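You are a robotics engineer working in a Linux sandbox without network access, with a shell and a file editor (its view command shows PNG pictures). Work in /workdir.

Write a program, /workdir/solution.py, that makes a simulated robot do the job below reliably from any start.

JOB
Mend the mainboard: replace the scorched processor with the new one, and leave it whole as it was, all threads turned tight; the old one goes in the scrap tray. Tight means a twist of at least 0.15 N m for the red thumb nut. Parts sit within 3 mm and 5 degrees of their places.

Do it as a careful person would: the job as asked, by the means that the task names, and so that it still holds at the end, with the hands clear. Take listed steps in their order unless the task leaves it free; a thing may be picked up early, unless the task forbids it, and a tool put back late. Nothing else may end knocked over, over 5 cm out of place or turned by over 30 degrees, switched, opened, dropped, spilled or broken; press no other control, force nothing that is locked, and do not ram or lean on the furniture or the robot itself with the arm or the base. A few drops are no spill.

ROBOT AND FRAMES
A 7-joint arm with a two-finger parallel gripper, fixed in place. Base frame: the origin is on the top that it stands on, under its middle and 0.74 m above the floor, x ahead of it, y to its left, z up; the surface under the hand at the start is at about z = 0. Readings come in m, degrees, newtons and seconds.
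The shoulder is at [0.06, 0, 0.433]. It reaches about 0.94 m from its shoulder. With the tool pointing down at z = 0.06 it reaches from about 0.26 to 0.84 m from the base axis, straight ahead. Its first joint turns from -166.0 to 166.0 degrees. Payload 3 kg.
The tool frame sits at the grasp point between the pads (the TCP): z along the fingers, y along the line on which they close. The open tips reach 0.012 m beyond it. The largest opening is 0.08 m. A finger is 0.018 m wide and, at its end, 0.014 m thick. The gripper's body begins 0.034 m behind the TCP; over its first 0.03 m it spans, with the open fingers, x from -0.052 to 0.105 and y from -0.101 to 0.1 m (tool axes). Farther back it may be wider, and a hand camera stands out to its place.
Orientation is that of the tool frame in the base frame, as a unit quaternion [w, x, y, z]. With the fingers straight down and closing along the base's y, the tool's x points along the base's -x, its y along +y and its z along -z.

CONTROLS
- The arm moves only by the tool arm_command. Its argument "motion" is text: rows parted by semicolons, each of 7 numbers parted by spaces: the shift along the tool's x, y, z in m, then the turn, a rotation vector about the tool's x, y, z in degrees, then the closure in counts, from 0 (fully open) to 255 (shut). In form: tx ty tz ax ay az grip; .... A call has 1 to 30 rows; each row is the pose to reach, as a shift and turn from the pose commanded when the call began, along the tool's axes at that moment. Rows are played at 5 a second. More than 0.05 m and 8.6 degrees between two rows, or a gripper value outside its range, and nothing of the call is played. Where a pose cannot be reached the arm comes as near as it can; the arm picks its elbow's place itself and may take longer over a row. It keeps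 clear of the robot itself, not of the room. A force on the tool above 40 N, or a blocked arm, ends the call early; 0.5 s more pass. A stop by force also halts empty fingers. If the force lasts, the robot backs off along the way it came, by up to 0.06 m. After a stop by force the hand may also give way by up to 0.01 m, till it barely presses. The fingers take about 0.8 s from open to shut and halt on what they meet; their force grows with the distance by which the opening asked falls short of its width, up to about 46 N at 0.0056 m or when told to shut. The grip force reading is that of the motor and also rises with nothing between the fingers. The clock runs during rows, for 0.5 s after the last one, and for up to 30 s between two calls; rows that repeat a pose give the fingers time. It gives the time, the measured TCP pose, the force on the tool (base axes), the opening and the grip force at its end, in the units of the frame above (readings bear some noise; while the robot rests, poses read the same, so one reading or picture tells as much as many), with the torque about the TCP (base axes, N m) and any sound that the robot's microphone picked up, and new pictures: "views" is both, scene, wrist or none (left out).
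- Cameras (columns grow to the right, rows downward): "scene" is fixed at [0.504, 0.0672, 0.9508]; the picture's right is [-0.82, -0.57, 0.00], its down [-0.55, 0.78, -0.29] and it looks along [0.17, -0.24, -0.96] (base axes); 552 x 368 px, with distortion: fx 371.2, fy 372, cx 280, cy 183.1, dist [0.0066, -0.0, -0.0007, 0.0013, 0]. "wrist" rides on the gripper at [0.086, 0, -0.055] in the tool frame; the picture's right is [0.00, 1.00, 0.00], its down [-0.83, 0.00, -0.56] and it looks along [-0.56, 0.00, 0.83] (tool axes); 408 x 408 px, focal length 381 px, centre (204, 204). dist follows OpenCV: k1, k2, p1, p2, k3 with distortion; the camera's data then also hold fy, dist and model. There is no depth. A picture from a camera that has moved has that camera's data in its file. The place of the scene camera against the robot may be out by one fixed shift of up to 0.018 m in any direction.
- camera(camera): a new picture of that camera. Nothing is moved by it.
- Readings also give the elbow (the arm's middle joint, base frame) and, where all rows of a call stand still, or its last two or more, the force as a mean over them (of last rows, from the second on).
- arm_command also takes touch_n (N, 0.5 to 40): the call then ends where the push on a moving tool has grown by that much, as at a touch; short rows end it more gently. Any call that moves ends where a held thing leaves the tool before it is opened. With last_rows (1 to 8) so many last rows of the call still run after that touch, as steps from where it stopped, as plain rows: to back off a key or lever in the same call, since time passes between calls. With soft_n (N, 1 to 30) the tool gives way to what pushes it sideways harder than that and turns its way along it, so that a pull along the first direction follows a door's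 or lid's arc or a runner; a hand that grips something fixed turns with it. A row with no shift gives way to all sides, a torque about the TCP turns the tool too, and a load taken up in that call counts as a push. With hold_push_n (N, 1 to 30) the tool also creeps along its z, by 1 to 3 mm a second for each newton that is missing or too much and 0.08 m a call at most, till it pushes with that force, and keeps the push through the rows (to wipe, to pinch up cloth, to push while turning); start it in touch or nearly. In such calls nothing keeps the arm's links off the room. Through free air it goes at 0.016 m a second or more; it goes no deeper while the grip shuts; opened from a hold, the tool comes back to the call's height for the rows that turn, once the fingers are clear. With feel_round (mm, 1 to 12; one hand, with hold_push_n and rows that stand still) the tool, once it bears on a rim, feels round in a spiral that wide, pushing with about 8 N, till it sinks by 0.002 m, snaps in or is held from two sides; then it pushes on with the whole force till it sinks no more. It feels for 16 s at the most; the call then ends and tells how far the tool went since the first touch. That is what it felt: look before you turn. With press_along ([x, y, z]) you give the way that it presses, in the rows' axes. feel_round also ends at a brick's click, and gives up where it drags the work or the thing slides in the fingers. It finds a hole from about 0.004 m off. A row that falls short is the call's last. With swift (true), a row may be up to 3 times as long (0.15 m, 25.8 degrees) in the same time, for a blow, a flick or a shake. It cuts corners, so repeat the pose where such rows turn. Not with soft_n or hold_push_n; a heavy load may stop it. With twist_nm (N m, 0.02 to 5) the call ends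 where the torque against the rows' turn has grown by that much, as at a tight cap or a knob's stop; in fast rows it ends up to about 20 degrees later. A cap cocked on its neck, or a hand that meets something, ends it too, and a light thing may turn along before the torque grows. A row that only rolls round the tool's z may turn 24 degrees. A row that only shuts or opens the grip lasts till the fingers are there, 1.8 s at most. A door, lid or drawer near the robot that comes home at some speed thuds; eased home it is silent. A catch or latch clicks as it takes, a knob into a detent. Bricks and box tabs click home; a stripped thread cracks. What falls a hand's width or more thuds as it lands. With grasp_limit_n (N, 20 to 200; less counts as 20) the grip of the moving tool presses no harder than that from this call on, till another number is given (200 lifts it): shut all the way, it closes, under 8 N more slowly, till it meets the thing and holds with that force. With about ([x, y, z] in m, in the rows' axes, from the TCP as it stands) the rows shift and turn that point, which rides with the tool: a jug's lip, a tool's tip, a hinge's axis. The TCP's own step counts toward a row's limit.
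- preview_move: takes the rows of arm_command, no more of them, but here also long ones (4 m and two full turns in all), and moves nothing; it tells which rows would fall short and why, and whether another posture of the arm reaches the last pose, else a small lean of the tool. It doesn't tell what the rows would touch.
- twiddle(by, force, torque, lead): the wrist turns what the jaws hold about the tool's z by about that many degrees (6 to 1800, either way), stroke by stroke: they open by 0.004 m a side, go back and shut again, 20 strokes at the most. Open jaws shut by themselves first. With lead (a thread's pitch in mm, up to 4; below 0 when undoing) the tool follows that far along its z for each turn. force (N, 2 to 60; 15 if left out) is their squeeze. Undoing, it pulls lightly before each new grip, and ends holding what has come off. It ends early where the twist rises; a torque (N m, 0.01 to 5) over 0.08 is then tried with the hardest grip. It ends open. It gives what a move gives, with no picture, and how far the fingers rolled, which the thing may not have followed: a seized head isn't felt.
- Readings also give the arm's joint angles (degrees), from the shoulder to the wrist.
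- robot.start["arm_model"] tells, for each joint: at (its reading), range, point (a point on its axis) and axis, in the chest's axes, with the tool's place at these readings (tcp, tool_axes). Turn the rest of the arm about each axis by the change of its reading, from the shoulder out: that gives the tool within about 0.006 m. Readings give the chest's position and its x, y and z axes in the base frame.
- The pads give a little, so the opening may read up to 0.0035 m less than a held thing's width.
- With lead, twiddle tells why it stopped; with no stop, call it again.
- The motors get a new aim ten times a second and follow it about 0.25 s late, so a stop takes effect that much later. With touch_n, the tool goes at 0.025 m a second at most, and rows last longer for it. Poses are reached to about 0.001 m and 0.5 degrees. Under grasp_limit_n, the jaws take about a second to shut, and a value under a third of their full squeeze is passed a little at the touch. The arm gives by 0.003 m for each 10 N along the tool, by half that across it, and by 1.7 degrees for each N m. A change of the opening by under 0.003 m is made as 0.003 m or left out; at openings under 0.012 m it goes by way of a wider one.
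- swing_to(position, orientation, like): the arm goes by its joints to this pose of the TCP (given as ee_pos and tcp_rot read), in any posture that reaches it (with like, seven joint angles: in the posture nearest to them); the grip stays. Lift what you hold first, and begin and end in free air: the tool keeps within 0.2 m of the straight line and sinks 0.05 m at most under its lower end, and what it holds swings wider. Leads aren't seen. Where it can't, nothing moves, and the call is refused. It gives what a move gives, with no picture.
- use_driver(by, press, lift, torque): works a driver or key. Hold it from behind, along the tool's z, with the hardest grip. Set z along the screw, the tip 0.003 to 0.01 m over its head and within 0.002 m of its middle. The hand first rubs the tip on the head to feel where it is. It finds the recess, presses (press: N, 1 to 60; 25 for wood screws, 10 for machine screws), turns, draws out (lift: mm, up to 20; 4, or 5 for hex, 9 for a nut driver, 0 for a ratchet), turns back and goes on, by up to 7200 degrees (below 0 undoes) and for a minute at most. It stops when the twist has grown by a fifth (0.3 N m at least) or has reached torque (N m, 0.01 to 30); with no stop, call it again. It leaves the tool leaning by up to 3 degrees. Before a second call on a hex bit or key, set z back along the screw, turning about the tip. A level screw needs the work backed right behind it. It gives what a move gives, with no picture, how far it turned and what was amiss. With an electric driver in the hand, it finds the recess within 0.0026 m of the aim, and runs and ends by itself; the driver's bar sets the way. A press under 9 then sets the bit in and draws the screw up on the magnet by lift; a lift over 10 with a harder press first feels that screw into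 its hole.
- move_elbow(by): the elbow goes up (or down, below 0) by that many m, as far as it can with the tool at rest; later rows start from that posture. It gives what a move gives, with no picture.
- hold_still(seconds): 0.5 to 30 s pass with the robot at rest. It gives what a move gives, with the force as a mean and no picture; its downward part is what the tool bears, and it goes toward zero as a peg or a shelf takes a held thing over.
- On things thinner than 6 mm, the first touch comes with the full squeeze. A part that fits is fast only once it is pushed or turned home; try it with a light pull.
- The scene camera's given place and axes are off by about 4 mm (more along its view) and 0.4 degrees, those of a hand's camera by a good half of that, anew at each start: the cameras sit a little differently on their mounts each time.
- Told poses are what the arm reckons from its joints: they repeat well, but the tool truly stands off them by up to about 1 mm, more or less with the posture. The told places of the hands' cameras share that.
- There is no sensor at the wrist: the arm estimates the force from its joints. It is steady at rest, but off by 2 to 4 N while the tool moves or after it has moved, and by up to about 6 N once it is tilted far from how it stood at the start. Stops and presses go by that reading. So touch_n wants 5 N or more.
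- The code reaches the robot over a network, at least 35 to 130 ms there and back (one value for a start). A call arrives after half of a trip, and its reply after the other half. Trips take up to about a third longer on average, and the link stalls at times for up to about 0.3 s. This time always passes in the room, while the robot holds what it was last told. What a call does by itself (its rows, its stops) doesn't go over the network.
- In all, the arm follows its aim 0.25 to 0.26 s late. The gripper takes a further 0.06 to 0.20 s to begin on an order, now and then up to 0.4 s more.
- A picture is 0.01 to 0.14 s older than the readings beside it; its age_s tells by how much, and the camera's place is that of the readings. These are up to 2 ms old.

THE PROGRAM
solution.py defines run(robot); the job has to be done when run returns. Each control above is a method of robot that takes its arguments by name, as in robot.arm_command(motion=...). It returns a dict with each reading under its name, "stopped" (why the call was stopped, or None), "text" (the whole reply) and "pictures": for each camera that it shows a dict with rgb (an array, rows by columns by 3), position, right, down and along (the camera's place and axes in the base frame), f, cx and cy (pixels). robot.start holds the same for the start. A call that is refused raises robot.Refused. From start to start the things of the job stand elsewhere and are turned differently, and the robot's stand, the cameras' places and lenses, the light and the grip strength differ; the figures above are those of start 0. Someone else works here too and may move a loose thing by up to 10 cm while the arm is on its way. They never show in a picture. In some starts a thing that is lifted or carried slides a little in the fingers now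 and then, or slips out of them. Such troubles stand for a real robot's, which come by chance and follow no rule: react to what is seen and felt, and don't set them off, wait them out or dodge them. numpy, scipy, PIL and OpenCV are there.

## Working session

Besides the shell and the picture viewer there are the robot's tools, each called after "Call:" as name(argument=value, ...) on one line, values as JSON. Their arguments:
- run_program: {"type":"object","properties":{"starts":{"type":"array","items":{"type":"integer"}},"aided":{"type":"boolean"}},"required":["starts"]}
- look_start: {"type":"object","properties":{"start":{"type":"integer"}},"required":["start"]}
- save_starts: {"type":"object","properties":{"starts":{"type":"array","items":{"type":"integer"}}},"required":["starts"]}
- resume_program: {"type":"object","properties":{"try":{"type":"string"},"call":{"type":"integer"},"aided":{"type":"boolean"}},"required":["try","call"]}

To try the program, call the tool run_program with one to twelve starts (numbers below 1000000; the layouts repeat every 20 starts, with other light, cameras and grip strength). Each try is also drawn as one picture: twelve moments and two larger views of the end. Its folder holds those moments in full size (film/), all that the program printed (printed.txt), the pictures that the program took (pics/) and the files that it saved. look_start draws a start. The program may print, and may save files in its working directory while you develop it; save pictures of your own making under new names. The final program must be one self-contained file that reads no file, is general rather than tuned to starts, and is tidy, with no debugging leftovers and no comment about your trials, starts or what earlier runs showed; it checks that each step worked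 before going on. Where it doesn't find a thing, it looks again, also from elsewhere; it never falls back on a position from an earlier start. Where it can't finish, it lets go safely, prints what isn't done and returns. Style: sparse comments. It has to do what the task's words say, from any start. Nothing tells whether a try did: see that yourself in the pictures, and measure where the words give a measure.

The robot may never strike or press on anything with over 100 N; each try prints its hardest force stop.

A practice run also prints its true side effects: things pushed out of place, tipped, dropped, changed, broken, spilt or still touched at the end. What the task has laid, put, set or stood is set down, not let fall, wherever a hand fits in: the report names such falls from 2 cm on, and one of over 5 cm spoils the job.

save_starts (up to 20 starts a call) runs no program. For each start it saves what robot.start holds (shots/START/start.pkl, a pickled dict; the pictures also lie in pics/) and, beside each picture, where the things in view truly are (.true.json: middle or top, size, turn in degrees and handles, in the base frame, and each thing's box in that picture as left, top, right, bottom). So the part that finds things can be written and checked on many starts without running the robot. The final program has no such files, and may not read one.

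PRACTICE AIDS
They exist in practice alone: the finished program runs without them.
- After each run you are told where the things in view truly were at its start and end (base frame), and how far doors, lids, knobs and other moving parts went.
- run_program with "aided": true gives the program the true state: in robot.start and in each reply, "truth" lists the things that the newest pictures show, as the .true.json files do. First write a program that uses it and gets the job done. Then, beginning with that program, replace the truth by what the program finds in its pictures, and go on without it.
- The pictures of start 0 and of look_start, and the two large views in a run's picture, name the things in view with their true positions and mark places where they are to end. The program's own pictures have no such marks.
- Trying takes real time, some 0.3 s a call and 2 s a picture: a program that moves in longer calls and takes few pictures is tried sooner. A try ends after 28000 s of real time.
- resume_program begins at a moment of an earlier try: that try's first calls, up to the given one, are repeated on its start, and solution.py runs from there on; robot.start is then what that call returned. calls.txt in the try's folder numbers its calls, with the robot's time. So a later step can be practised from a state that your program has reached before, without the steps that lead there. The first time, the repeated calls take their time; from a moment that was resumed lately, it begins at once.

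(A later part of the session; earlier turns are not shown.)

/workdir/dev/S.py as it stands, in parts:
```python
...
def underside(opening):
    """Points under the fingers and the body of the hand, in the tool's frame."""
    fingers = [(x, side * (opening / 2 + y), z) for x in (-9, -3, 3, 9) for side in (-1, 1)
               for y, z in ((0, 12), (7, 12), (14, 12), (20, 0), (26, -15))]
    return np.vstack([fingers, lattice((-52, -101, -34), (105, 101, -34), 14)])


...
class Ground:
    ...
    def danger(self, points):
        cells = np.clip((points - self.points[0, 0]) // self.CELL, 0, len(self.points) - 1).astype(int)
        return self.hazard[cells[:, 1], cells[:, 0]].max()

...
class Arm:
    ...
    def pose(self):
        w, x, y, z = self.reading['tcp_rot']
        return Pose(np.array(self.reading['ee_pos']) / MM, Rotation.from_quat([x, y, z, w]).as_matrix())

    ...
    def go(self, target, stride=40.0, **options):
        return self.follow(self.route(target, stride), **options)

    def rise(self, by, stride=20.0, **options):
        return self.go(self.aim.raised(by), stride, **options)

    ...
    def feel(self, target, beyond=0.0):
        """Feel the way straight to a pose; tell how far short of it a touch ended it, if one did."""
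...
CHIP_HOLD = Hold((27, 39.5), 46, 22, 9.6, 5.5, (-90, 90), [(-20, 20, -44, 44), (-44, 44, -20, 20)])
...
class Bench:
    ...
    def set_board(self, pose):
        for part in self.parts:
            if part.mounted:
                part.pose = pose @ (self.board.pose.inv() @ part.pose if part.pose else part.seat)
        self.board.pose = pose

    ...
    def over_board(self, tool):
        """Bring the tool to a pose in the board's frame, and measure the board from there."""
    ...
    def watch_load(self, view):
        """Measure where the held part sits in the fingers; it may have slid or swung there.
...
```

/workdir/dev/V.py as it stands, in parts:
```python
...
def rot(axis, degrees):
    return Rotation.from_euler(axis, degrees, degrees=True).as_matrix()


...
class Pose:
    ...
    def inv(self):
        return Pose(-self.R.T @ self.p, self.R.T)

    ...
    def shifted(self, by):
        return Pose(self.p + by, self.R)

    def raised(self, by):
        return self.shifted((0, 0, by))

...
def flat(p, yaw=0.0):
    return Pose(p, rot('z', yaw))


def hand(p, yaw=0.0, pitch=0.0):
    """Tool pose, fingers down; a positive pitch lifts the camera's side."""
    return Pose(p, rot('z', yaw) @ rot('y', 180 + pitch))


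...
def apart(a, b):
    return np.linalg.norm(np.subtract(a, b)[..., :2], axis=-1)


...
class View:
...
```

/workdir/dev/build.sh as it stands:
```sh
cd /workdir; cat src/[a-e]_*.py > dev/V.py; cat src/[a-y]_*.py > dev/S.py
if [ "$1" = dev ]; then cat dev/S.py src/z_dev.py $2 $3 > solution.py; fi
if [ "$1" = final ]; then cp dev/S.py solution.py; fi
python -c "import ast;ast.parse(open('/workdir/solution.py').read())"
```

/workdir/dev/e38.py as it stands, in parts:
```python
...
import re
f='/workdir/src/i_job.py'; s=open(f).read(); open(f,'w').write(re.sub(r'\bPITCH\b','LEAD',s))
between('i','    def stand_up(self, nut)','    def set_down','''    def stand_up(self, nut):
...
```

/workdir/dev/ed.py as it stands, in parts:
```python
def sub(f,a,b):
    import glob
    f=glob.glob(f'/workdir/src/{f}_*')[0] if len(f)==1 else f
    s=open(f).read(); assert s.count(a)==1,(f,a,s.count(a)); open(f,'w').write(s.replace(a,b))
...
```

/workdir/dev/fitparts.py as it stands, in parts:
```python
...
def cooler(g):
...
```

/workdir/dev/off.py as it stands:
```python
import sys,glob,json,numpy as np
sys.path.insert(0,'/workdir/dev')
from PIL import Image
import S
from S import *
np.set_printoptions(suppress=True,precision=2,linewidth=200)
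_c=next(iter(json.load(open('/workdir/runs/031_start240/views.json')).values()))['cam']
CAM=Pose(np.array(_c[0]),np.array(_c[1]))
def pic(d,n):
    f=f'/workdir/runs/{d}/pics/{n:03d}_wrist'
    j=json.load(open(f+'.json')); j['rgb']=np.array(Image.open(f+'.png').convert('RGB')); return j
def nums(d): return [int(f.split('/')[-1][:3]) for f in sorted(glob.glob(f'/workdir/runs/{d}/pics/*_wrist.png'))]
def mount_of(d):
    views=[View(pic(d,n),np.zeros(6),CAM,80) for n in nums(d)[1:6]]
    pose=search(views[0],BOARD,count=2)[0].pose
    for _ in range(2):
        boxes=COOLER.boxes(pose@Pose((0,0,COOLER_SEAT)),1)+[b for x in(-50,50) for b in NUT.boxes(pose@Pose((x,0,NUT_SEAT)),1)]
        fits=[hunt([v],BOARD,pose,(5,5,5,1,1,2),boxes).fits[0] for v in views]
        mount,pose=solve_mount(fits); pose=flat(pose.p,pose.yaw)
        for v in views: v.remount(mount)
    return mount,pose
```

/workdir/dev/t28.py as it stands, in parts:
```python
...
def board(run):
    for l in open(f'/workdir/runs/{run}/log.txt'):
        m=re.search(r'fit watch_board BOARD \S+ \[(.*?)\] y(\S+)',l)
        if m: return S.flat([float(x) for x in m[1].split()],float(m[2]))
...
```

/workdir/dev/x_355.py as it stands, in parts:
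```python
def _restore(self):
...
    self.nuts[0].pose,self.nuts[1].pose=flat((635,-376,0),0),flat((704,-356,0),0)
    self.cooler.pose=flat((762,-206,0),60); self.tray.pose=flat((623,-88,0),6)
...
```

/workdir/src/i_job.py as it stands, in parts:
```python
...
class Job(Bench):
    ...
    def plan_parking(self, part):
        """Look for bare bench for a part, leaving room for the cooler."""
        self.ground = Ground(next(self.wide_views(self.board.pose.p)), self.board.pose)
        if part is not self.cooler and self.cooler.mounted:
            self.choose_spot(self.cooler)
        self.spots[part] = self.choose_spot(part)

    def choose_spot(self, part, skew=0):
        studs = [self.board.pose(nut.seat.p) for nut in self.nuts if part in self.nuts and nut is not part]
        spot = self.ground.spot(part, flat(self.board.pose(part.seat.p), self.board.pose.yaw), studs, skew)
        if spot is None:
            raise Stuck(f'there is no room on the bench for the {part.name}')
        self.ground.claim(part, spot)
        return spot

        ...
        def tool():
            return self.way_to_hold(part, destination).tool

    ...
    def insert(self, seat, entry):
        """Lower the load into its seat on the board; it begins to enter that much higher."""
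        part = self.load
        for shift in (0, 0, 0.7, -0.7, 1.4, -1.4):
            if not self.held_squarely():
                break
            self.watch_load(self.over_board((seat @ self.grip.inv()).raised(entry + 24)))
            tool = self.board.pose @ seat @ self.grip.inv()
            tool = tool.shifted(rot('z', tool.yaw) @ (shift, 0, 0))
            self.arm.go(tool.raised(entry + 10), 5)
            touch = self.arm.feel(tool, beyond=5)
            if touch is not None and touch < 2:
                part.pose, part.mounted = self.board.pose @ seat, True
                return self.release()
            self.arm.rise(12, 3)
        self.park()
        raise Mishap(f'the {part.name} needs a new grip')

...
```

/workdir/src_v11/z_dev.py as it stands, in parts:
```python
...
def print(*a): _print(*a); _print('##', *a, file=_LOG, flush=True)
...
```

```bash
cd /workdir; grep -n "def nip_up" -A13 src/i_job.py | head -40; cat dev/x_355.py; grep -h "insert" runs/031_start24[0-5]/log.txt | grep "fit>insert" | grep -v PIC | cut -c1-210 | head -70
```

```text
357:    def nip_up(self, nut):
358-        """Turn a nut on till it has given way in two strokes or borne the full twist in two; tell if it bore it."""
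359-        self.to_turn[nut] = self.gauge(nut)
360-        if self.to_turn[nut] > 360:
361-            self.run_down(nut)
362-            return False
363-        self.engage(nut)
364-        firm = []
365-        while max(firm.count(True), firm.count(False)) < 2:
366-            firm.append(self.arm.wring(NUT_HOLD.opening - 7) >= TIGHT)
367-        return firm[-1]
368-
369:    def nip_up_both(self):
370-        """Take the nuts in turn, the higher one first, till each has been found tight twice."""
371-        for nut in self.nuts:
372-            if not nut.mounted:
373-                self.fit_nut(nut)
374-        found = dict.fromkeys(self.nuts, 0)
375-        for nut in sorted(self.nuts, key=self.gauge, reverse=True) * 20:
376-            if found[nut] < 2:
377-                found[nut] += self.nip_up(nut)
378-        if min(found.values()) < 2:
379-            raise Stuck('the full twist was not felt at both nuts')
380-
381-    def ease_off_both(self):
382-        """The higher nut gives way first, and takes the strain off the other."""

def _restore(self):
    self.arm.mount=np.array([-0.7623471217948732, 1.4355603092245004, 5.036890895286512, 0.2676984788084427, 0.044640601505532666, 0.053555488786425215])
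    self.set_board(flat((630.4747102055811, -253.93336137042274, 0.1787257021664458),-0.19191650752945466)); self.home=self.board.pose
    self.nuts[0].pose,self.nuts[1].pose=flat((635,-376,0),0),flat((704,-356,0),0)
    self.cooler.pose=flat((762,-206,0),60); self.tray.pose=flat((623,-88,0),6)
def _setup(spy):
    spy.start=dict(spy.start,pictures=spy.r.camera(camera='wrist')['pictures']); spy.n+=1
146 t623 fit>insert>over_board>travel {'touch_n': 12} [ 702.6 -128.1   59.1] y-90.2 tl0.2 F[1.0, 1.1, -0.7] Tz-0.03 w36.7/20.2 q3,7 -4,74 
147 t626 fit>insert>over_board>travel  [ 630.9 -253.9   61.2] y-90.2 tl0.2 F[2.2, 0.9, -1.2] Tz-0.02 w36.7/19.9 q3,7 -4,62 
149 t627 fit>insert  [ 630.5 -253.8   46.7] y-90.2 tl0.0 F[1.7, 0.0, 0.1] Tz0.04 w36.7/19.7 q3,7 -4,62 
150 t632 fit>insert>feel {'touch_n': 5} [ 630.3 -253.5   31.2] y-90.2 tl0.0 F[1.8, -0.3, 0.2] Tz-0.08 w36.7/19.8 q3,7 -3,62 stopped in row 20: TOUCH now lies on the row's line, as far along as the tool got
151 t633 fit>insert>release>jaws  [ 630.3 -253.5   31.1] y-90.2 tl0.0 F[2.1, -0.3, -0.5] Tz-0.08 w46.5/0.1 q3,7 -3,62 
152 t634 fit>insert>release>rise  [ 630.1 -253.2   65.7] y-90.2 tl0.0 F[0.7, 0.6, -0.5] Tz-0.15 w46.5/0.1 q3,7 -4,62 
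164 t657 fit>insert>over_board>travel  [ 630.8 -253.9   83.2] y0.1 tl0.3 F[0.8, 0.0, -2.9] Tz0.02 w51.8/32.8 q3,7 11,-12 
166 t658 fit>insert  [ 631.1 -253.2   68.8] y-0.5 tl0.3 F[1.6, -0.8, -2.4] Tz0.02 w51.8/32.6 q3,7 11,-12 
167 t660 fit>insert>feel {'touch_n': 7} [ 630.5 -253.3   58.6] y-0.5 tl0.3 F[1.4, -0.7, -2.2] Tz0.05 w51.8/32.6 q3,7 10,-12 
168 t664 fit>insert>feel {'touch_n': 5} [ 631.2 -254.2   46.8] y-0.5 tl0.3 F[1.4, 0.2, -0.5] Tz0.12 w51.8/32.9 q3,7 10,-12 stopped in row 16: TOUCH now lies on the row's line, as far along as the tool got
169 t665 fit>insert>release>jaws  [ 631.2 -254.2   46.7] y-0.5 tl0.3 F[1.8, 0.0, -1.0] Tz0.12 w63.8/0.0 q3,7 10,-12 
170 t666 fit>insert>release>rise  [ 630.6 -253.7   81.6] y-0.5 tl0.3 F[1.2, -0.2, -0.4] Tz0.16 w63.8/0.0 q3,7 11,-12 
147 t601 fit>insert>over_board>travel {'touch_n': 12} [ 650.5 -127.1   55.1] y-90.2 tl0.2 F[-1.0, 1.6, 0.8] Tz0.21 w36.5/18.6 q3,7 -0,77 
148 t604 fit>insert>over_board>travel  [ 579.2 -253.3   60.7] y-90.2 tl0.3 F[0.8, 0.4, 0.0] Tz0.06 w36.5/19.1 q3,7 -1,63 
150 t605 fit>insert  [ 580.3 -255.1   46.5] y-89.7 tl0.3 F[1.4, -0.5, -0.1] Tz0.0 w36.5/18.8 q3,7 -0,62 
151 t609 fit>insert>feel {'touch_n': 5} [ 580.3 -253.6   32.6] y-89.7 tl0.3 F[0.4, 0.4, 1.3] Tz0.12 w36.5/19.0 q3,7 -0,62 stopped in row 16: TOUCH now lies on the row's line, as far along as the tool got
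152 t610 fit>insert>feel {'touch_n': 5} [ 580.2 -253.6   31.1] y-89.7 tl0.3 F[0.2, 0.8, 1.6] Tz0.14 w36.5/19.4 q3,7 -0,62 stopped in row 5: TOUCH now lies on the row's line, as far along as the tool got
153 t611 fit>insert>release>jaws  [ 580.5 -255.4   31.2] y-89.7 tl0.3 F[0.4, 1.2, 2.1] Tz0.13 w46.6/0.1 q3,7 -0,62 
154 t613 fit>insert>release>rise  [ 580.2 -254.8   65.5] y-89.7 tl0.3 F[0.4, 0.2, 0.0] Tz0.12 w46.6/0.1 q3,7 -1,62 
165 t631 fit>insert>over_board>travel  [ 579.5 -253.6   82.4] y0.1 tl0.3 F[1.3, -1.0, -0.8] Tz0.24 w51.7/35.1 q3,7 13,-10 
167 t633 fit>insert  [ 579.5 -253.6   68.8] y0.1 tl0.3 F[0.0, -0.7, 0.5] Tz0.14 w51.7/35.1 q3,7 13,-10 
168 t634 fit>insert>feel {'touch_n': 7} [ 579.8 -253.8   60.1] y0.1 tl0.3 F[1.1, 0.0, 0.3] Tz0.26 w51.7/34.5 q3,7 12,-10 
169 t638 fit>insert>feel {'touch_n': 5} [ 580.  -253.7   46.6] y0.1 tl0.3 F[0.0, 1.1, 1.4] Tz0.18 w51.7/34.7 q3,7 11,-9 stopped in row 15: TOUCH now lies on the row's line, as far along as the tool got
170 t639 fit>insert>release>jaws  [ 580.  -253.7   46.6] y0.1 tl0.3 F[0.1, 1.0, 1.3] Tz0.15 w63.8/0.1 q3,7 11,-9 
171 t640 fit>insert>release>rise  [ 579.6 -253.    82. ] y0.1 tl0.3 F[-0.1, -0.2, -1.0] Tz0.0 w63.8/0.0 q3,7 13,-10 
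150 t627 fit>insert>over_board>travel  [ 631.2 -254.3   60.7] y90.1 tl0.0 F[1.5, -0.7, 1.0] Tz-0.05 w36.4/19.8 q3,7 28,-87 
152 t628 fit>insert  [ 631.1 -255.1   46.1] y90.1 tl0.0 F[-0.1, 0.1, 0.3] Tz0.08 w36.4/20.0 q3,7 27,-87 
153 t632 fit>insert>feel {'touch_n': 5} [ 631.7 -256.    34.8] y90.1 tl0.0 F[0.4, 0.2, 1.3] Tz-0.01 w36.4/19.7 q3,7 26,-87 stopped in row 15: TOUCH now lies on the row's line, as far along as the tool got
154 t633 fit>insert>feel {'touch_n': 5} [ 631.5 -256.    34.8] y90.1 tl0.0 F[0.4, -0.5, 1.7] Tz0.04 w36.4/19.5 q3,7 26,-87 stopped in row 4: TOUCH now lies on the row's line, as far along as the tool got
155 t635 fit>insert>rise  [ 631.2 -255.3   46.1] y90.1 tl0.0 F[0.5, -0.5, -0.7] Tz-0.11 w36.4/19.4 q3,7 27,-87 
156 t637 fit>insert>over_board>travel  [ 631.2 -255.1   60.6] y90.1 tl0.0 F[0.6, -1.1, 0.0] Tz-0.32 w36.4/19.7 q3,7 28,-88 
158 t638 fit>insert  [ 630.9 -255.3   46.7] y90.1 tl0.0 F[1.1, -1.7, 1.7] Tz0.11 w36.4/19.5 q3,7 27,-87 
159 t642 fit>insert>feel {'touch_n': 5} [ 630.8 -255.8   34.5] y90.1 tl0.0 F[1.9, -1.9, 2.5] Tz0.08 w36.4/19.5 q3,7 26,-87 stopped in row 14: TOUCH now lies on the row's line, as far along as the tool got
160 t643 fit>insert>feel {'touch_n': 5} [ 631.3 -256.1   34.4] y90.0 tl0.2 F[2.0, -1.6, 2.2] Tz0.1 w36.4/19.7 q3,7 26,-87 stopped in row 4: TOUCH now lies on the row's line, as far along as the tool got
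161 t645 fit>insert>rise  [ 630.7 -255.5   46.3] y90.0 tl0.2 F[1.4, -0.6, 0.0] Tz-0.28 w36.4/19.9 q3,7 27,-87 
162 t646 fit>insert>over_board>travel  [ 630.9 -255.8   60.7] y90.0 tl0.2 F[0.9, -1.9, 0.3] Tz-0.15 w36.4/19.4 q3,7 28,-88 
164 t648 fit>insert  [ 630.5 -254.7   45.9] y90.0 tl0.1 F[1.1, -0.5, 0.1] Tz0.09 w36.4/19.5 q3,7 26,-87 
165 t652 fit>insert>feel {'touch_n': 5} [ 630.7 -254.4   32.8] y90.0 tl0.3 F[0.3, 0.0, 1.5] Tz0.05 w36.4/20.1 q3,7 26,-87 stopped in row 18: TOUCH now lies on the row's line, as far along as the tool got
166 t653 fit>insert>feel {'touch_n': 5} [ 630.8 -254.3   31.2] y90.0 tl0.1 F[0.8, -0.3, 1.7] Tz0.05 w36.4/19.0 q3,7 26,-87 stopped in row 4: TOUCH now lies on the row's line, as far along as the tool got
167 t654 fit>insert>release>jaws  [ 630.3 -255.1   31.3] y90.0 tl0.1 F[1.5, -0.6, 0.7] Tz0.01 w46.5/0.0 q3,7 26,-87 
168 t656 fit>insert>release>rise  [ 631.  -254.7   66.1] y90.0 tl0.1 F[0.3, -0.9, 0.3] Tz-0.04 w46.5/0.1 q3,7 28,-88 
181 t684 fit>insert>over_board>travel  [ 631.2 -254.4   82.2] y-0.0 tl0.1 F[2.0, -0.1, -1.7] Tz-0.14 w51.8/31.5 q3,7 13,-11 
183 t686 fit>insert  [ 632.4 -252.9   68. ] y0.1 tl0.1 F[0.3, -1.0, 0.5] Tz-0.01 w51.8/31.6 q3,7 12,-11 
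184 t687 fit>insert>feel {'touch_n': 7} [ 631.9 -253.    59.1] y0.1 tl0.1 F[1.3, -1.5, 0.4] Tz0.07 w51.8/32.0 q3,7 12,-11 
185 t691 fit>insert>feel {'touch_n': 5} [ 632.2 -253.3   46.4] y0.1 tl0.1 F[1.1, -0.9, 2.1] Tz0.16 w51.8/31.8 q3,7 11,-11 stopped in row 17: TOUCH now lies on the row's line, as far along as the tool got
186 t692 fit>insert>release>jaws  [ 632.2 -253.3   46.3] y0.1 tl0.1 F[1.6, -0.9, 1.7] Tz0.15 w63.8/0.1 q3,7 11,-11 
187 t693 fit>insert>release>rise  [ 632.  -253.2   81.4] y0.1 tl0.1 F[1.4, -1.7, 0.4] Tz-0.16 w63.8/0.1 q3,7 12,-12 
151 t621 fit>insert>over_board>travel {'touch_n': 12} [ 589.  -196.3   54.2] y89.8 tl0.1 F[0.8, -0.1, -0.6] Tz0.01 w36.5/22.3 q3,7 22,-81 
152 t623 fit>insert>over_board>travel  [ 528.7 -300.5   62.2] y89.6 tl0.5 F[-0.1, 1.0, 0.0] Tz-0.02 w14.6/0.1 q3,7 23,-93 stopped in row 6: the held thing left the tool; the commanded pose is now the measured o
170 t674 fit>insert>over_board>travel  [ 528.2 -300.7   62. ] y89.6 tl0.4 F[0.3, 0.2, 0.8] Tz-0.05 w36.5/21.6 q3,7 5,-115 
172 t675 fit>insert  [ 529.8 -301.2   48.3] y89.6 tl0.4 F[-0.7, -1.1, 1.7] Tz0.05 w36.5/21.7 q3,7 4,-114 
173 t679 fit>insert>feel {'touch_n': 5} [ 529.4 -301.4   33. ] y89.6 tl0.4 F[-0.2, -0.7, 2.0] Tz-0.08 w36.5/21.8 q3,7 4,-114 stopped in row 18: TOUCH now lies on the row's line, as far along as the tool got
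174 t680 fit>insert>release>jaws  [ 529.4 -301.5   32.9] y89.6 tl0.4 F[0.0, -0.8, 1.5] Tz-0.08 w46.5/0.0 q3,7 4,-114 
175 t681 fit>insert>release>rise  [ 529.2 -300.4   67.6] y89.6 tl0.4 F[0.2, -0.6, -1.1] Tz-0.03 w46.5/0.0 q3,7 5,-114 
187 t705 fit>insert>over_board>travel  [ 528.8 -301.    82.9] y-0.5 tl0.3 F[0.1, -0.1, -2.1] Tz-0.04 w51.8/38.0 q3,7 -10,-45 
189 t707 fit>insert  [ 528.9 -302.1   68.5] y-0.5 tl0.3 F[-0.7, 0.6, -1.4] Tz-0.06 w51.8/38.4 q3,7 -9,-46 
190 t708 fit>insert>feel {'touch_n': 7} [ 528.7 -301.9   59. ] y-0.5 tl0.3 F[-0.1, 0.2, -0.6] Tz0.06 w51.8/38.1 q3,7 -9,-46 
191 t712 fit>insert>feel {'touch_n': 5} [ 528.7 -302.    45.9] y-0.3 tl0.2 F[-0.8, 0.4, -0.6] Tz0.04 w51.8/37.8 q3,7 -8,-46 stopped in row 18: TOUCH now lies on the row's line, as far along as the tool got
192 t713 fit>insert>release>jaws  [ 528.7 -302.1   45.9] y-0.3 tl0.1 F[-0.4, -0.1, -1.2] Tz0.03 w63.8/0.1 q3,7 -8,-46 
193 t714 fit>insert>release>rise  [ 528.7 -301.4   81.4] y-0.3 tl0.2 F[-0.5, -0.5, -1.5] Tz-0.15 w63.8/0.2 q3,7 -10,-45 
148 t609 fit>insert>over_board>travel {'touch_n': 12} [ 650.6 -126.4   55. ] y-89.8 tl0.1 F[0.3, 0.3, -0.2] Tz-0.02 w36.5/19.3 q3,7 2,81 
149 t611 fit>insert>over_board>travel  [ 579.9 -252.3   61.1] y-89.8 tl0.4 F[-0.8, -0.8, 1.2] Tz0.01 w36.5/19.0 q3,7 2,68 
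151 t613 fit>insert  [ 578.8 -252.2   47.3] y-89.8 tl0.2 F[0.0, -0.7, 0.2] Tz0.06 w36.5/18.9 q3,7 2,68 
152 t617 fit>insert>feel {'touch_n': 5} [ 579.9 -252.5   31. ] y-90.2 tl0.4 F[0.4, -0.6, -0.6] Tz0.13 w36.5/18.8 q3,7 2,68 stopped in row 21: TOUCH now lies on the row's line, as far along as the tool got
153 t618 fit>insert>release>jaws  [ 578.4 -252.2   30.9] y-90.1 tl0.3 F[-0.3, -0.8, -0.6] Tz0.15 w46.6/0.2 q3,7 2,68 
154 t620 fit>insert>release>rise  [ 578.9 -252.3   65.6] y-90.1 tl0.3 F[0.4, 0.4, 1.7] Tz-0.01 w46.6/0.0 q3,7 3,67 
165 t638 fit>insert>over_board>travel  [ 580.  -252.3   82.7] y-0.2 tl0.2 F[0.3, -1.4, -2.1] Tz0.02 w51.8/31.7 q3,7 17,-6 
167 t640 fit>insert  [ 579.1 -252.9   67.8] y-0.2 tl0.3 F[0.7, 0.5, -1.1] Tz0.21 w51.8/32.9 q3,7 17,-5 
168 t641 fit>insert>feel {'touch_n': 7} [ 579.9 -252.5   59.1] y-0.2 tl0.2 F[0.1, -0.3, -1.5] Tz0.13 w51.8/32.5 q3,7 16,-5 
169 t645 fit>insert>feel {'touch_n': 5} [ 580.5 -253.    46.4] y-0.2 tl0.2 F[0.3, 1.0, 0.9] Tz0.04 w51.8/32.3 q3,7 16,-4 stopped in row 17: TOUCH now lies on the row's line, as far along as the tool got
```

```bash
cd /workdir; cat > dev/x_355a.py <<'E'
def _exp(self):
    _restore(self); self.arm.closure=255; self.arm.held_width=self.arm.width
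    self.load=self.new; self.new.pose=flat((725,-85,15),0); self.grip=hand((0,0,9.85),-90).inv()
    self.ground=type('G',(),dict(danger=lambda s,p:0))()
    self.park=lambda:None
    try: self.insert(self.new.seat,5.5)
    except Mishap as m: print(m)
Job.steps = lambda self: [('exp', lambda: _exp(self))]
Job.withdraw=lambda self:None
E
sh dev/build.sh dev dev/x_355.py dev/x_355a.py
```

```text
(no output)
```

Call:
resume_program(try="047_start355", call=159, aided=true)

```text
start 355: the program ran to its end; ended at 639 s after 7 calls; force stops 0; side effects: none; picture: runs/049_start355/film.png
truly, at the start (base frame, m): processor middle [0.725, -0.085, 0.018], turned 180.0 degrees; finned cooler middle [0.63, -0.253, 0.04], turned -180.0 degrees; red thumb nut middle [0.68, -0.253, 0.051], turned -180.0 degrees; red thumb nut middle [0.58, -0.253, 0.051], turned -180.0 degrees; scrap tray top [0.621, -0.087, 0.004], turned -174.0 degrees; scrap tray middle [0.621, -0.087, 0.011], turned -174.0 degrees; mainboard middle [0.63, -0.245, 0.02], turned -180.0 degrees; cartridge fuse middle [0.37, -0.119, 0.011], turned -180.0 degrees; cartridge fuse middle [0.37, -0.163, 0.011], turned -180.0 degrees; chip stand middle [0.725, -0.085, 0.008], turned 180.0 degrees; fuse rest middle [0.37, -0.14, 0.005], turned 180.0 degrees; white triac carton middle [0.835, -0.12, 0.009], turned -90.0 degrees; dimmer cover middle [0.297, -0.345, 0.041], turned 180.0 degrees; orange fuse carton middle [0.835, -0.25, 0.009], turned -90.0 degrees
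truly, at the end (base frame, m): processor middle [0.63, -0.253, 0.024], turned -180.0 degrees; finned cooler middle [0.762, -0.206, 0.014], turned -120.0 degrees; red thumb nut middle [0.703, -0.355, 0.019], turned -90.0 degrees; red thumb nut middle [0.635, -0.376, 0.019], turned -79.0 degrees; scorched processor middle [0.623, -0.086, 0.007], turned -174.0 degrees; scrap tray top [0.622, -0.087, 0.004], turned -174.0 degrees; mainboard middle [0.63, -0.245, 0.02], turned -180.0 degrees; scrap tray middle [0.622, -0.087, 0.011], turned -174.0 degrees; chip stand middle [0.725, -0.085, 0.008], turned 180.0 degrees; orange fuse carton middle [0.835, -0.25, 0.009], turned -90.0 degrees; white triac carton middle [0.835, -0.12, 0.009], turned -90.0 degrees; leaflet middle [0.66, -0.539, 0.133], turned 180.0 degrees; cartridge fuse middle [0.37, -0.163, 0.011], turned -180.0 degrees; fuse rest middle [0.37, -0.14, 0.005], turned 180.0 degrees; cartridge fuse middle [0.37, -0.119, 0.011], turned -180.0 degrees; blue mailer right inner wall middle [0.929, -0.159, 0.002], turned to 0.0 degrees (shut 90.0, open 0.0)
truly, parts that move: blue mailer right inner wall turns from 90 (shut) to 0 (open) degrees: 0 at the start, 0 to 0 on the way, 0 at the end; blue mailer right wall top turns from 90 (shut) to 0 (open) degrees: 0 at the start, 0 to 0 on the way, 0 at the end; blue mailer right back ear turns from 90 (shut) to 0 (open) degrees: 0 at the start, 0 to 0 on the way, 0 at the end; blue mailer right outer wall turns from 90 (shut) to 0 (open) degrees: -0 at the start, -0 to -0 on the way, -0 at the end; blue mailer right lid wing turns from 90 (shut) to 0 (open) degrees: 0 at the start, 0 to 0 on the way, 0 at the end; blue mailer right front ear turns from 90 (shut) to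 0 (open) degrees: -0 at the start, -0 to -0 on the way, -0 at the end
```

```bash
cd /workdir; cut -c1-200 runs/049_start355/log.txt | head -90
```

```text
==== STEP 0 at call 1
2 t630 insert>over_board>travel  [ 630.6 -254.    61.6] y-89.8 tl0.0 F[1.2, 0.3, 1.2] Tz0.07 w36.6/19.2 q3,7 -1,65 
3 PIC wrist insert>over_board>view
      T processor [ 631. -253.   54.] -180.0 0 [0.051, 0.057]
      T finned cooler [ 762. -206.   14.] -120.0 0 [0.0, 0.027]
      T red thumb nut [ 703. -355.   19.] -90.0 0 [0.0, 0.038]
      T red thumb nut [ 635. -376.   19.] -79.0 0 [0.0, 0.038]
      T mainboard [ 630. -245.   20.] -180.0 0 [0.0, 0.041]
      T scrap tray [622. -87.  11.] -174.0 0 [0.0, 0.022]
      T chip stand [725. -85.   8.] 180.0 0 [0.0, 0.015]
      fit watch_board BOARD 0.96/107 [ 630.56 -253.85    0.18] y-0.11 tl0.0 d [0.09 0.08 0.   0.   0.   0.08] *0/1 first 0.96
      fit watch_load CHIP 0.91/133 [ 631.21 -253.98   51.6 ] y0.08 tl0.1 d [ 0.14  0.39  0.25  0.01 -0.14  0.09] grip [ 0.11  0.39 10.1 ] *0/1 first 0.91
4 t632 insert  [ 629.8 -253.6   46.8] y-89.8 tl0.0 F[1.1, 0.5, 2.7] Tz-0.05 w36.6/19.2 q3,7 -1,65 
5 t636 insert>feel {'touch_n': 5} [ 629.8 -254.    31.7] y-89.8 tl0.2 F[0.5, 0.2, 2.1] Tz0.08 w36.6/19.8 q3,7 0,66 stopped in row 20: TOUCH now lies on the row's line, as far along as the tool got
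6 t637 insert>release>jaws  [ 629.8 -254.    31.7] y-89.8 tl0.2 F[0.8, -0.1, 1.5] Tz0.08 w46.5/0.1 q3,7 0,66 
7 t639 insert>release>rise  [ 629.7 -253.6   66.5] y-89.8 tl0.0 F[1.1, 0.1, -1.1] Tz-0.22 w46.5/0.1 q3,7 -0,66 
## Done: exp
```

```bash
cd /workdir; cat > dev/x_355b.py <<'E'
def _exp(self):
    _restore(self); a=self.arm; a.closure=255; a.held_width=a.width
    self.load=self.new; self.new.pose=flat((725,-85,15),0); self.grip=hand((0,0,9.85),-90).inv()
    self.ground=type('G',(),dict(danger=lambda s,p:0))()
    seat=self.new.seat
    for sh in [(1,0)]*5+[(0,0),(0,0),(-1,0),(-1,0),(-2,0),(-2,0),(2,0),(0,1),(0,1),(0,-1),(0,-1),(0,2),(0,-2),(0,0),(0,0)]:
        self.watch_load(self.over_board((seat @ self.grip.inv()).raised(5.5 + 24)))
        t0 = self.board.pose @ seat @ self.grip.inv(); tool=t0.shifted((*sh,0))
        h=a.pose.p-t0.p
        a.go(tool.raised(15.5), 5); h2=a.pose.p-t0.p
        touch = a.feel(tool, beyond=5)
        print(sh,'t0',t0.p[:2].round(1),'hover',h[:2].round(1),h2[:2].round(1),'at',(a.pose.p-t0.p).round(1),'aim',(a.aim.p-t0.p)[:2].round(1),'F',a.reading['force'],'tilt',round(180-self.grip.inv().tilt,1))
        a.rise(12,3)
Job.steps = lambda self: [('exp', lambda: _exp(self))]
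Job.withdraw=lambda self:None
Job.attempt=lambda self,step:step()
E
sh dev/build.sh dev dev/x_355.py dev/x_355b.py
```

```text
(no output)
```

Call:
resume_program(try="047_start355", call=159, aided=true)

```text
start 355: the program ran to its end; ended at 825 s after 115 calls; force stops 0; side effects: pc cpu is still touched; picture: runs/050_start355/film.png
truly, at the start (base frame, m): processor middle [0.725, -0.085, 0.018], turned 180.0 degrees; finned cooler middle [0.63, -0.253, 0.04], turned -180.0 degrees; red thumb nut middle [0.68, -0.253, 0.051], turned -180.0 degrees; red thumb nut middle [0.58, -0.253, 0.051], turned -180.0 degrees; scrap tray top [0.621, -0.087, 0.004], turned -174.0 degrees; scrap tray middle [0.621, -0.087, 0.011], turned -174.0 degrees; mainboard middle [0.63, -0.245, 0.02], turned -180.0 degrees; cartridge fuse middle [0.37, -0.119, 0.011], turned -180.0 degrees; cartridge fuse middle [0.37, -0.163, 0.011], turned -180.0 degrees; chip stand middle [0.725, -0.085, 0.008], turned 180.0 degrees; fuse rest middle [0.37, -0.14, 0.005], turned 180.0 degrees; white triac carton middle [0.835, -0.12, 0.009], turned -90.0 degrees; dimmer cover middle [0.297, -0.345, 0.041], turned 180.0 degrees; orange fuse carton middle [0.835, -0.25, 0.009], turned -90.0 degrees
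truly, at the end (base frame, m): processor middle [0.629, -0.254, 0.038], turned 180.0 degrees; finned cooler middle [0.762, -0.206, 0.014], turned -120.0 degrees; red thumb nut middle [0.703, -0.355, 0.019], turned -90.0 degrees; scorched processor middle [0.623, -0.086, 0.007], turned -174.0 degrees; scrap tray top [0.622, -0.087, 0.004], turned -174.0 degrees; mainboard middle [0.629, -0.245, 0.02], turned 180.0 degrees; scrap tray middle [0.622, -0.087, 0.011], turned -174.0 degrees; chip stand middle [0.725, -0.085, 0.008], turned 180.0 degrees; orange fuse carton middle [0.835, -0.25, 0.009], turned -90.0 degrees; white triac carton middle [0.835, -0.12, 0.009], turned -90.0 degrees; cartridge fuse middle [0.37, -0.163, 0.011], turned -180.0 degrees; leaflet middle [0.66, -0.539, 0.133], turned 180.0 degrees; fuse rest middle [0.37, -0.14, 0.005], turned 180.0 degrees; cartridge fuse middle [0.37, -0.119, 0.011], turned -180.0 degrees; blue mailer right inner wall middle [0.929, -0.159, 0.002], turned to 0.0 degrees (shut 90.0, open 0.0); ring choke middle [0.3, -0.175, 0.007], turned -180.0 degrees
truly, parts that move: blue mailer right inner wall turns from 90 (shut) to 0 (open) degrees: 0 at the start, 0 to 0 on the way, 0 at the end; blue mailer right wall top turns from 90 (shut) to 0 (open) degrees: 0 at the start, 0 to 0 on the way, 0 at the end; blue mailer right back ear turns from 90 (shut) to 0 (open) degrees: 0 at the start, 0 to 0 on the way, 0 at the end; blue mailer right outer wall turns from 90 (shut) to 0 (open) degrees: -0 at the start, -0 to -0 on the way, -0 at the end
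```

```bash
cd /workdir; grep -v '^$' runs/050_start355/printed.txt | cut -c1-200
```

```text
(1, 0) t0 [ 630.2 -254. ] hover [0.4 0. ] [1.3 0. ] at [ 0.2 -0.2  1.4] aim [ 0.7 -0. ] F [0.4, 0.6, 1.9] tilt 0.1
(1, 0) t0 [ 630.3 -254.1] hover [-0.5  0.4] [1.3 0.2] at [0.4 0.4 1.9] aim [0.8 0.1] F [0.6, 0.0, 3.0] tilt 0.3
(1, 0) t0 [ 630.  -253.9] hover [0.1 0.1] [0.6 0.3] at [0.9 0.1 2.2] aim [1. 0.] F [0.1, 1.5, 2.5] tilt 0.4
(1, 0) t0 [ 630.  -253.7] hover [0.7 0.2] [1.2 0.1] at [1.  0.5 2.3] aim [1.  0.2] F [0.4, -0.2, 2.2] tilt 0.5
(1, 0) t0 [ 630.  -253.7] hover [ 0.3 -0.2] [1.4 0. ] at [0.9 0.  1.8] aim [1. 0.] F [-0.6, 0.9, 1.7] tilt 0.5
(0, 0) t0 [ 630.  -253.7] hover [0.5 0.2] [-0.1  0.2] at [0.2 0.  0. ] aim [0. 0.] F [0.7, 0.4, 1.7] tilt 0.5
(0, 0) t0 [ 630.  -254.1] hover [0.2 0.7] [ 0.5 -0.4] at [ 0.3  0.2 -0.1] aim [0.1 0.1] F [1.2, 0.3, 1.8] tilt 0.6
(-1, 0) t0 [ 630.4 -253.9] hover [-0.4  0. ] [-0.4  0. ] at [-0.9  0.  -0.3] aim [-1.  0.] F [0.7, 0.9, 1.8] tilt 0.6
(-1, 0) t0 [ 630.4 -254. ] hover [-0.5 -0.1] [-0.9 -0. ] at [-0.7 -0.1 -0. ] aim [-1. -0.] F [1.4, -0.5, 2.3] tilt 0.7
(-2, 0) t0 [ 630.5 -253.9] hover [-0.2 -0.1] [-2.1 -0. ] at [-1.   0.3 -0.4] aim [-1.8  0. ] F [1.6, 0.1, 2.6] tilt 0.7
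(-2, 0) t0 [ 630.  -253.8] hover [ 0.1 -0.4] [-2.2 -0.2] at [-0.2  0.2 -0.1] aim [-1.6  0.1] F [5.5, 1.0, 2.3] tilt 0.7
(2, 0) t0 [ 628.8 -253.9] hover [ 0.9 -0.4] [ 1.7 -0.4] at [ 1.7 -0.2  3. ] aim [ 1.9 -0.1] F [-0.5, 1.1, 2.7] tilt 0.8
(0, 1) t0 [ 629.2 -254. ] hover [-1.   0.7] [0.1 0.6] at [-0.3  0.5  0.1] aim [-0.1  0.9] F [1.3, -0.1, 2.5] tilt 0.9
(0, 1) t0 [ 628.9 -254. ] hover [0.7 0.1] [-0.1  1.3] at [ 0.3  0.6 -0.1] aim [0.1 0.9] F [-0.4, -0.4, 1.5] tilt 1.0
(0, -1) t0 [ 629.2 -254. ] hover [-0.4  0.3] [ 0.  -1.2] at [ 0.2 -0.3  1.6] aim [ 0.1 -0.8] F [0.4, 0.9, 2.1] tilt 1.1
(0, -1) t0 [ 629.1 -254. ] hover [-0.  -0.2] [-0.2 -1.5] at [ 0.5 -0.7  2.1] aim [ 0.1 -0.9] F [-0.1, 1.9, 2.2] tilt 1.1
(0, 2) t0 [ 629.  -253.9] hover [-0.5 -0.9] [-0.4  1.8] at [0.2 0.7 1.8] aim [0.  1.6] F [0.7, 0.6, 2.3] tilt 1.2
(0, -2) t0 [ 629. -254.] hover [-0.1 -0.2] [-0.2 -2. ] at [ 0.4 -2.3  3.4] aim [ 0.1 -2.1] F [1.1, 0.5, 1.1] tilt 1.2
(0, 0) t0 [ 629.3 -254.2] hover [ 0.1 -0.3] [-0.4 -0.2] at [-0.2  0.1 -0.1] aim [-0.  0.] F [0.2, 0.7, 2.1] tilt 1.3
(0, 0) t0 [ 629.2 -254.2] hover [ 0.  -0.3] [-0.4 -0.3] at [ 0.  -0.1  1.6] aim [-0. -0.] F [1.0, 0.3, 1.8] tilt 1.4
Done: exp
```

```bash
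cd /workdir/dev; grep -n "for shift in" ../src/i_job.py; python - <<'E'
from ed import *
s=open('/workdir/src/i_job.py').read()
if '(0, 0, 0.7, -0.7, 1.4, -1.4)' in s:
    sub('i',"for shift in (0, 0, 0.7, -0.7, 1.4, -1.4):","for shift in [(0, 0, 0)] + sorted(product((0, -0.9, 0.9), (0, -0.9, 0.9), (0,)), key=np.linalg.norm):")
    sub('i',"""            tool = self.board.pose @ seat @ self.grip.inv()
            tool = tool.shifted(rot('z', tool.yaw) @ (shift, 0, 0))
""","""            tool = (self.board.pose @ seat @ self.grip.inv()).shifted(shift)
""")
E
cd ..; cat > dev/x_358b.py <<'E'
Job.steps = lambda self: [('exp', lambda: _restore(self)), ('tighten', self.tighten)]
E
sh dev/build.sh dev dev/x_358.py dev/x_358b.py
cat > dev/t50.py <<'E'
from off import *
d=sys.argv[1]
m,b=mount_of(d)
wide=[v for v in (View(pic(d,n),m,CAM,50) for n in nums(d)[6:22]) if v.tool.p[2]>365]
out=[]
for half in (44,50):
    j=Job(None); j.cooler.mounted=True; j.set_board(b)
    j.new.hold=CHIP_HOLD._replace(footprint=[(-20,20,-half,half),(-half,half,-20,20)])
    for part,v in zip(j.nuts+[j.cooler],wide):
        j.wide_views=lambda c,v=v:iter([v]); j.plan_parking(part)
    for skew in (0,90):
        try:
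            s=j.choose_spot(j.new,skew)
            out.append(f'{half}/{skew}:{(s.p-b.p)[:2].round()} y{s.yaw:.0f} nut{min(apart(s.p,j.spots[n].p) for n in j.nuts):.0f} dg{max(j.ground.danger(hand(s.p,s.yaw+k)(underside(46))) for k in (0,skew)):.0f}')
        except Stuck: out.append(f'{half}/{skew}:NONE')
print(d,*out)
E
cd dev; ls -d ../runs/047_* ../runs/034_start32[4-9] ../runs/034_start33[01] | xargs -n1 basename | xargs -P 6 -n1 python t50.py
```

```text
233:        for shift in (0, 0, 0.7, -0.7, 1.4, -1.4):
034_start325 44/0:[ -60. -120.] y-90 nut60 dg1 44/90:[ -93. -111.] y-90 nut94 dg42 50/0:[ -63. -123.] y-90 nut63 dg3 50/90:[ -96. -114.] y-90 nut96 dg46
034_start328 44/0:[ 15. 138.] y90 nut161 dg2 44/90:[ 15. 138.] y-0 nut161 dg6 50/0:[ 21. 141.] y60 nut159 dg2 50/90:[ 18. 141.] y60 nut161 dg4
034_start324 44/0:[135.  63.] y45 nut31 dg0 44/90:[129.  21.] y-45 nut12 dg11 50/0:[135.  63.] y45 nut31 dg0 50/90:[135.  63.] y-45 nut31 dg44
034_start326 44/0:[  21. -117.] y-90 nut69 dg0 44/90:[-102.  126.] y165 nut253 dg18 50/0:[-114.  129.] y-105 nut260 dg17 50/90:[-102.  126.] y165 nut253 dg18
034_start327 44/0:[132.  24.] y45 nut9 dg0 44/90:[129.  21.] y45 nut12 dg11 50/0:[132.  72.] y60 nut39 dg6 50/90:[-120.  153.] y165 nut279 dg36
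034_start329 44/0:[ 21. 132.] y105 nut257 dg0 44/90:[ -93. -111.] y-90 nut79 dg42 50/0:[ -78. -120.] y-90 nut63 dg23 50/90:[ -96. -114.] y-90 nut81 dg46
034_start330 44/0:[123.  24.] y45 nut7 dg0 44/90:[126.  27.] y15 nut3 dg10 50/0:[ -87. -126.] y-90 nut36 dg9 50/90:[-102.  -93.] y-90 nut59 dg22
047_start352 44/0:[ -63. -126.] y-90 nut12 dg6 44/90:[ -96. -108.] y-90 nut47 dg42 50/0:[ -63. -126.] y-90 nut12 dg6 50/90:[ -99. -108.] y-0 nut50 dg45
034_start331 44/0:[-126.   63.] y150 nut201 dg17 44/90:[-102.  -93.] y-0 nut59 dg50 50/0:[-105.  -93.] y-90 nut62 dg45 50/90:[-105.  -93.] y-0 nut62 dg53
047_start353 44/0:[-102.  120.] y165 nut253 dg3 44/90:[-93. 207.] y45 nut335 dg20 50/0:[-102.  120.] y165 nut253 dg3 50/90:[-108.  201.] y-45 nut333 dg27
047_start354 44/0:[  24. -120.] y-90 nut176 dg0 44/90:[-81. 186.] y75 nut76 dg15 50/0:[ 12. 165.] y90 nut66 dg4 50/90:[-81. 183.] y75 nut73 dg14
047_start355 44/0:[ -57. -123.] y-90 nut60 dg3 44/90:[-114.  201.] y30 nut344 dg27 50/0:[ -60. -126.] y-90 nut63 dg6 50/90:[-108.  192.] y30 nut334 dg30
047_start356 44/0:[ -66. -117.] y-90 nut60 dg7 44/90:[-99. -99.] y-0 nut96 dg47 50/0:[ -75. -126.] y-90 nut69 dg19 50/90:[ -99. -105.] y-90 nut95 dg45
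047_start358 44/0:[-111.  207.] y135 nut335 dg20 44/90:[-111.  207.] y45 nut335 dg24 50/0:[-117.  192.] y-75 nut322 dg45 50/90:[-117.  192.] y15 nut322 dg45
047_start360 44/0:[   0. -117.] y-90 nut70 dg0 44/90:[  9. 192.] y30 nut69 dg16 50/0:[   0. -123.] y-90 nut71 dg3 50/90:[  9. 192.] y30 nut69 dg16
047_start359 44/0:[ 21. 126.] y90 nut95 dg3 44/90:[ 21. 126.] y-0 nut95 dg39 50/0:NONE 50/90:NONE
047_start357 44/0:[-111.  114.] y165 nut245 dg18 44/90:[-102.  105.] y-0 nut234 dg48 50/0:[-114.  114.] y165 nut246 dg21 50/90:[-102.  -93.] y-0 nut62 dg50
047_start361 44/0:[   0. -120.] y-90 nut198 dg0 44/90:[ 15. 201.] y45 nut66 dg19 50/0:[   0. -123.] y-90 nut200 dg3 50/90:[  9. 198.] y60 nut64 dg18
047_start362 44/0:[ 15. 135.] y135 nut246 dg1 44/90:[ 21. 132.] y45 nut242 dg7 50/0:[ 21. 141.] y150 nut251 dg2 50/90:[ 21. 141.] y60 nut251 dg21
047_start363 44/0:[  24. -120.] y-90 nut64 dg0 44/90:[  27. -120.] y-120 nut67 dg24 50/0:[  30. -126.] y-105 nut71 dg4 50/90:[  27. -126.] y-120 nut68 dg30
```

Call:
resume_program(try="047_start358", call=249, aided=true)

```text
start 358: the program ran to its end; ended at 1203 s after 117 calls; force stops 0; side effects: none; picture: runs/051_start358/film.png
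truly, at the start (base frame, m): processor middle [0.725, -0.135, 0.018], turned 180.0 degrees; finned cooler middle [0.63, -0.303, 0.04], turned -180.0 degrees; red thumb nut middle [0.68, -0.303, 0.051], turned -180.0 degrees; red thumb nut middle [0.58, -0.303, 0.051], turned -180.0 degrees; scrap tray top [0.605, -0.143, 0.004], turned 27.0 degrees; leaflet middle [0.065, -0.589, 0.133], turned 180.0 degrees; dimmer cover middle [0.297, -0.395, 0.041], turned 180.0 degrees; cross screwdriver middle [0.065, -0.45, 0.015], turned -180.0 degrees; screw rack middle [0.065, -0.397, 0.006], turned 180.0 degrees; orange relay middle [0.235, -0.277, 0.014], turned 180.0 degrees; triac module middle [0.235, -0.225, 0.017], turned 180.0 degrees; ring choke middle [0.3, -0.225, 0.007], turned -180.0 degrees; dimmer chassis middle [0.065, -0.256, 0.029], turned 180.0 degrees
truly, at the end (base frame, m): finned cooler middle [0.629, -0.303, 0.04], turned 179.0 degrees; red thumb nut middle [0.679, -0.302, 0.051], turned 150.0 degrees; scorched processor middle [0.606, -0.144, 0.007], turned -153.0 degrees; scrap tray top [0.606, -0.144, 0.004], turned 27.0 degrees; mainboard middle [0.629, -0.294, 0.02], turned 180.0 degrees; orange fuse carton middle [0.835, -0.3, 0.009], turned -90.0 degrees; scrap tray middle [0.606, -0.144, 0.011], turned 27.0 degrees; chip stand middle [0.725, -0.135, 0.008], turned 180.0 degrees; white triac carton middle [0.835, -0.17, 0.009], turned -90.0 degrees; leaflet middle [0.66, -0.589, 0.133], turned 180.0 degrees; blue mailer right inner wall middle [0.929, -0.209, 0.002], turned to 0.0 degrees (shut 90.0, open 0.0); blue mailer right wall top middle [0.962, -0.209, 0.002], turned to 0.0 degrees (shut 90.0, open 0.0); cartridge fuse middle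 [0.37, -0.213, 0.011], turned -180.0 degrees; blue mailer right back ear middle [1.005, -0.295, 0.002], turned to 0.0 degrees (shut 90.0, open 0.0); fuse rest middle [0.37, -0.19, 0.005], turned 180.0 degrees; cartridge fuse middle [0.37, -0.169, 0.011], turned -180.0 degrees
truly, parts that move: blue mailer right inner wall turns from 90 (shut) to 0 (open) degrees: 0 at the start, 0 to 0 on the way, 0 at the end; blue mailer right wall top turns from 90 (shut) to 0 (open) degrees: 0 at the start, 0 to 0 on the way, 0 at the end; blue mailer right back ear turns from 90 (shut) to 0 (open) degrees: 0 at the start, 0 to 0 on the way, 0 at the end; blue mailer right outer wall turns from 90 (shut) to 0 (open) degrees: -0 at the start, -0 to -0 on the way, -0 at the end
```

```bash
cd /workdir; d=$(ls -d runs/*_start358 | tail -1); echo $d; grep -v '^$' $d/printed.txt; grep ">> " $d/log.txt
```

```text
runs/051_start358
Done: exp
Done: tighten
   >> gauge f 99 count 42
   >> gauge s 172 count 60
   >> gauge s 144 count 60
   >> twist -0.02 [(-7.0, 0.032)]
   >> twist -0.04 [(-68.0, 0.032)]
   >> gauge f 83 count 42
   >> twist 0.07 [(2.0, 0.031)]
   >> twist 0.13 [(-59.0, 0.031)]
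   >> gauge s 101 count 144
   >> twist 0.09 [(-127.0, 0.032)]
   >> twist 0.28 [(174.0, 0.032)]
   >> twist 0.16 [(154.0, 0.032)]
   >> gauge f -7 count 83
   >> twist 0.28 [(-59.0, 0.031)]
   >> twist 0.33 [(-59.0, 0.031)]
   >> gauge s -42 count 101
   >> twist 0.14 [(151.0, 0.032)]
   >> twist 0.21 [(150.0, 0.032)]
   >> twist 0.22 [(150.0, 0.032)]
   >> gauge f 9 count -7
   >> twist 0.26 [(-60.0, 0.031)]
   >> twist 0.18 [(-60.0, 0.031)]
   >> gauge f 3 count 9
   >> gauge s -120 count -42
```

```bash
cd /workdir/dev; cat > t51.py <<'E'
from off import *
d=sys.argv[1]
m,b=mount_of(d)
V=[View(pic(d,n),m,CAM,50) for n in nums(d)[6:26]]
wide=[v for v in V if v.tool.p[2]>365]
print(d,'real low places',[(v.tool.p-b.p)[:2].round().tolist() for v in V if v.tool.p[2]<80 and apart(v.tool.p,b.p)>80][:3])
j=Job(None); j.cooler.mounted=True; j.set_board(b)
wide=[View(pic(d,n),m,CAM,50) for n in nums(d)[5:26]]; wide=[v for v in wide if v.tool.p[2]>365]
for part,v in zip(j.nuts+[j.cooler],wide):
    j.wide_views=lambda c,v=v:iter([v]); j.plan_parking(part); print('  ',part.name,(j.spots[part].p-b.p)[:2].round())
print('   chip',(j.choose_spot(j.new,0).p-b.p)[:2].round(),len(wide))
E
for d in 034_start327 034_start330 047_start352 034_start324; do python t51.py $d; done
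```

```text
034_start327 real low places [[-51.0, -122.0], [47.0, -122.0], [134.0, -78.0]]
   first nut [ -51. -123.]
   second nut [132.  33.]
   cooler [132. -87.]
   chip [132.  24.] 4
034_start330 real low places [[146.0, 77.0], [23.0, -121.0], [137.0, -82.0]]
   first nut [ -51. -123.]
   second nut [129.  27.]
   cooler [129. -87.]
   chip [123.  24.] 4
047_start352 real low places [[19.0, -123.0], [94.0, -103.0], [134.0, -27.0]]
   first nut [ -51. -123.]
   second nut [132.  21.]
   cooler [135. -27.]
   chip [ -63. -126.] 4
034_start324 real low places [[-51.0, -123.0], [48.0, -123.0], [132.0, -87.0]]
   first nut [ -51. -123.]
   second nut [129.  33.]
   cooler [132. -87.]
   chip [135.  63.] 4
```

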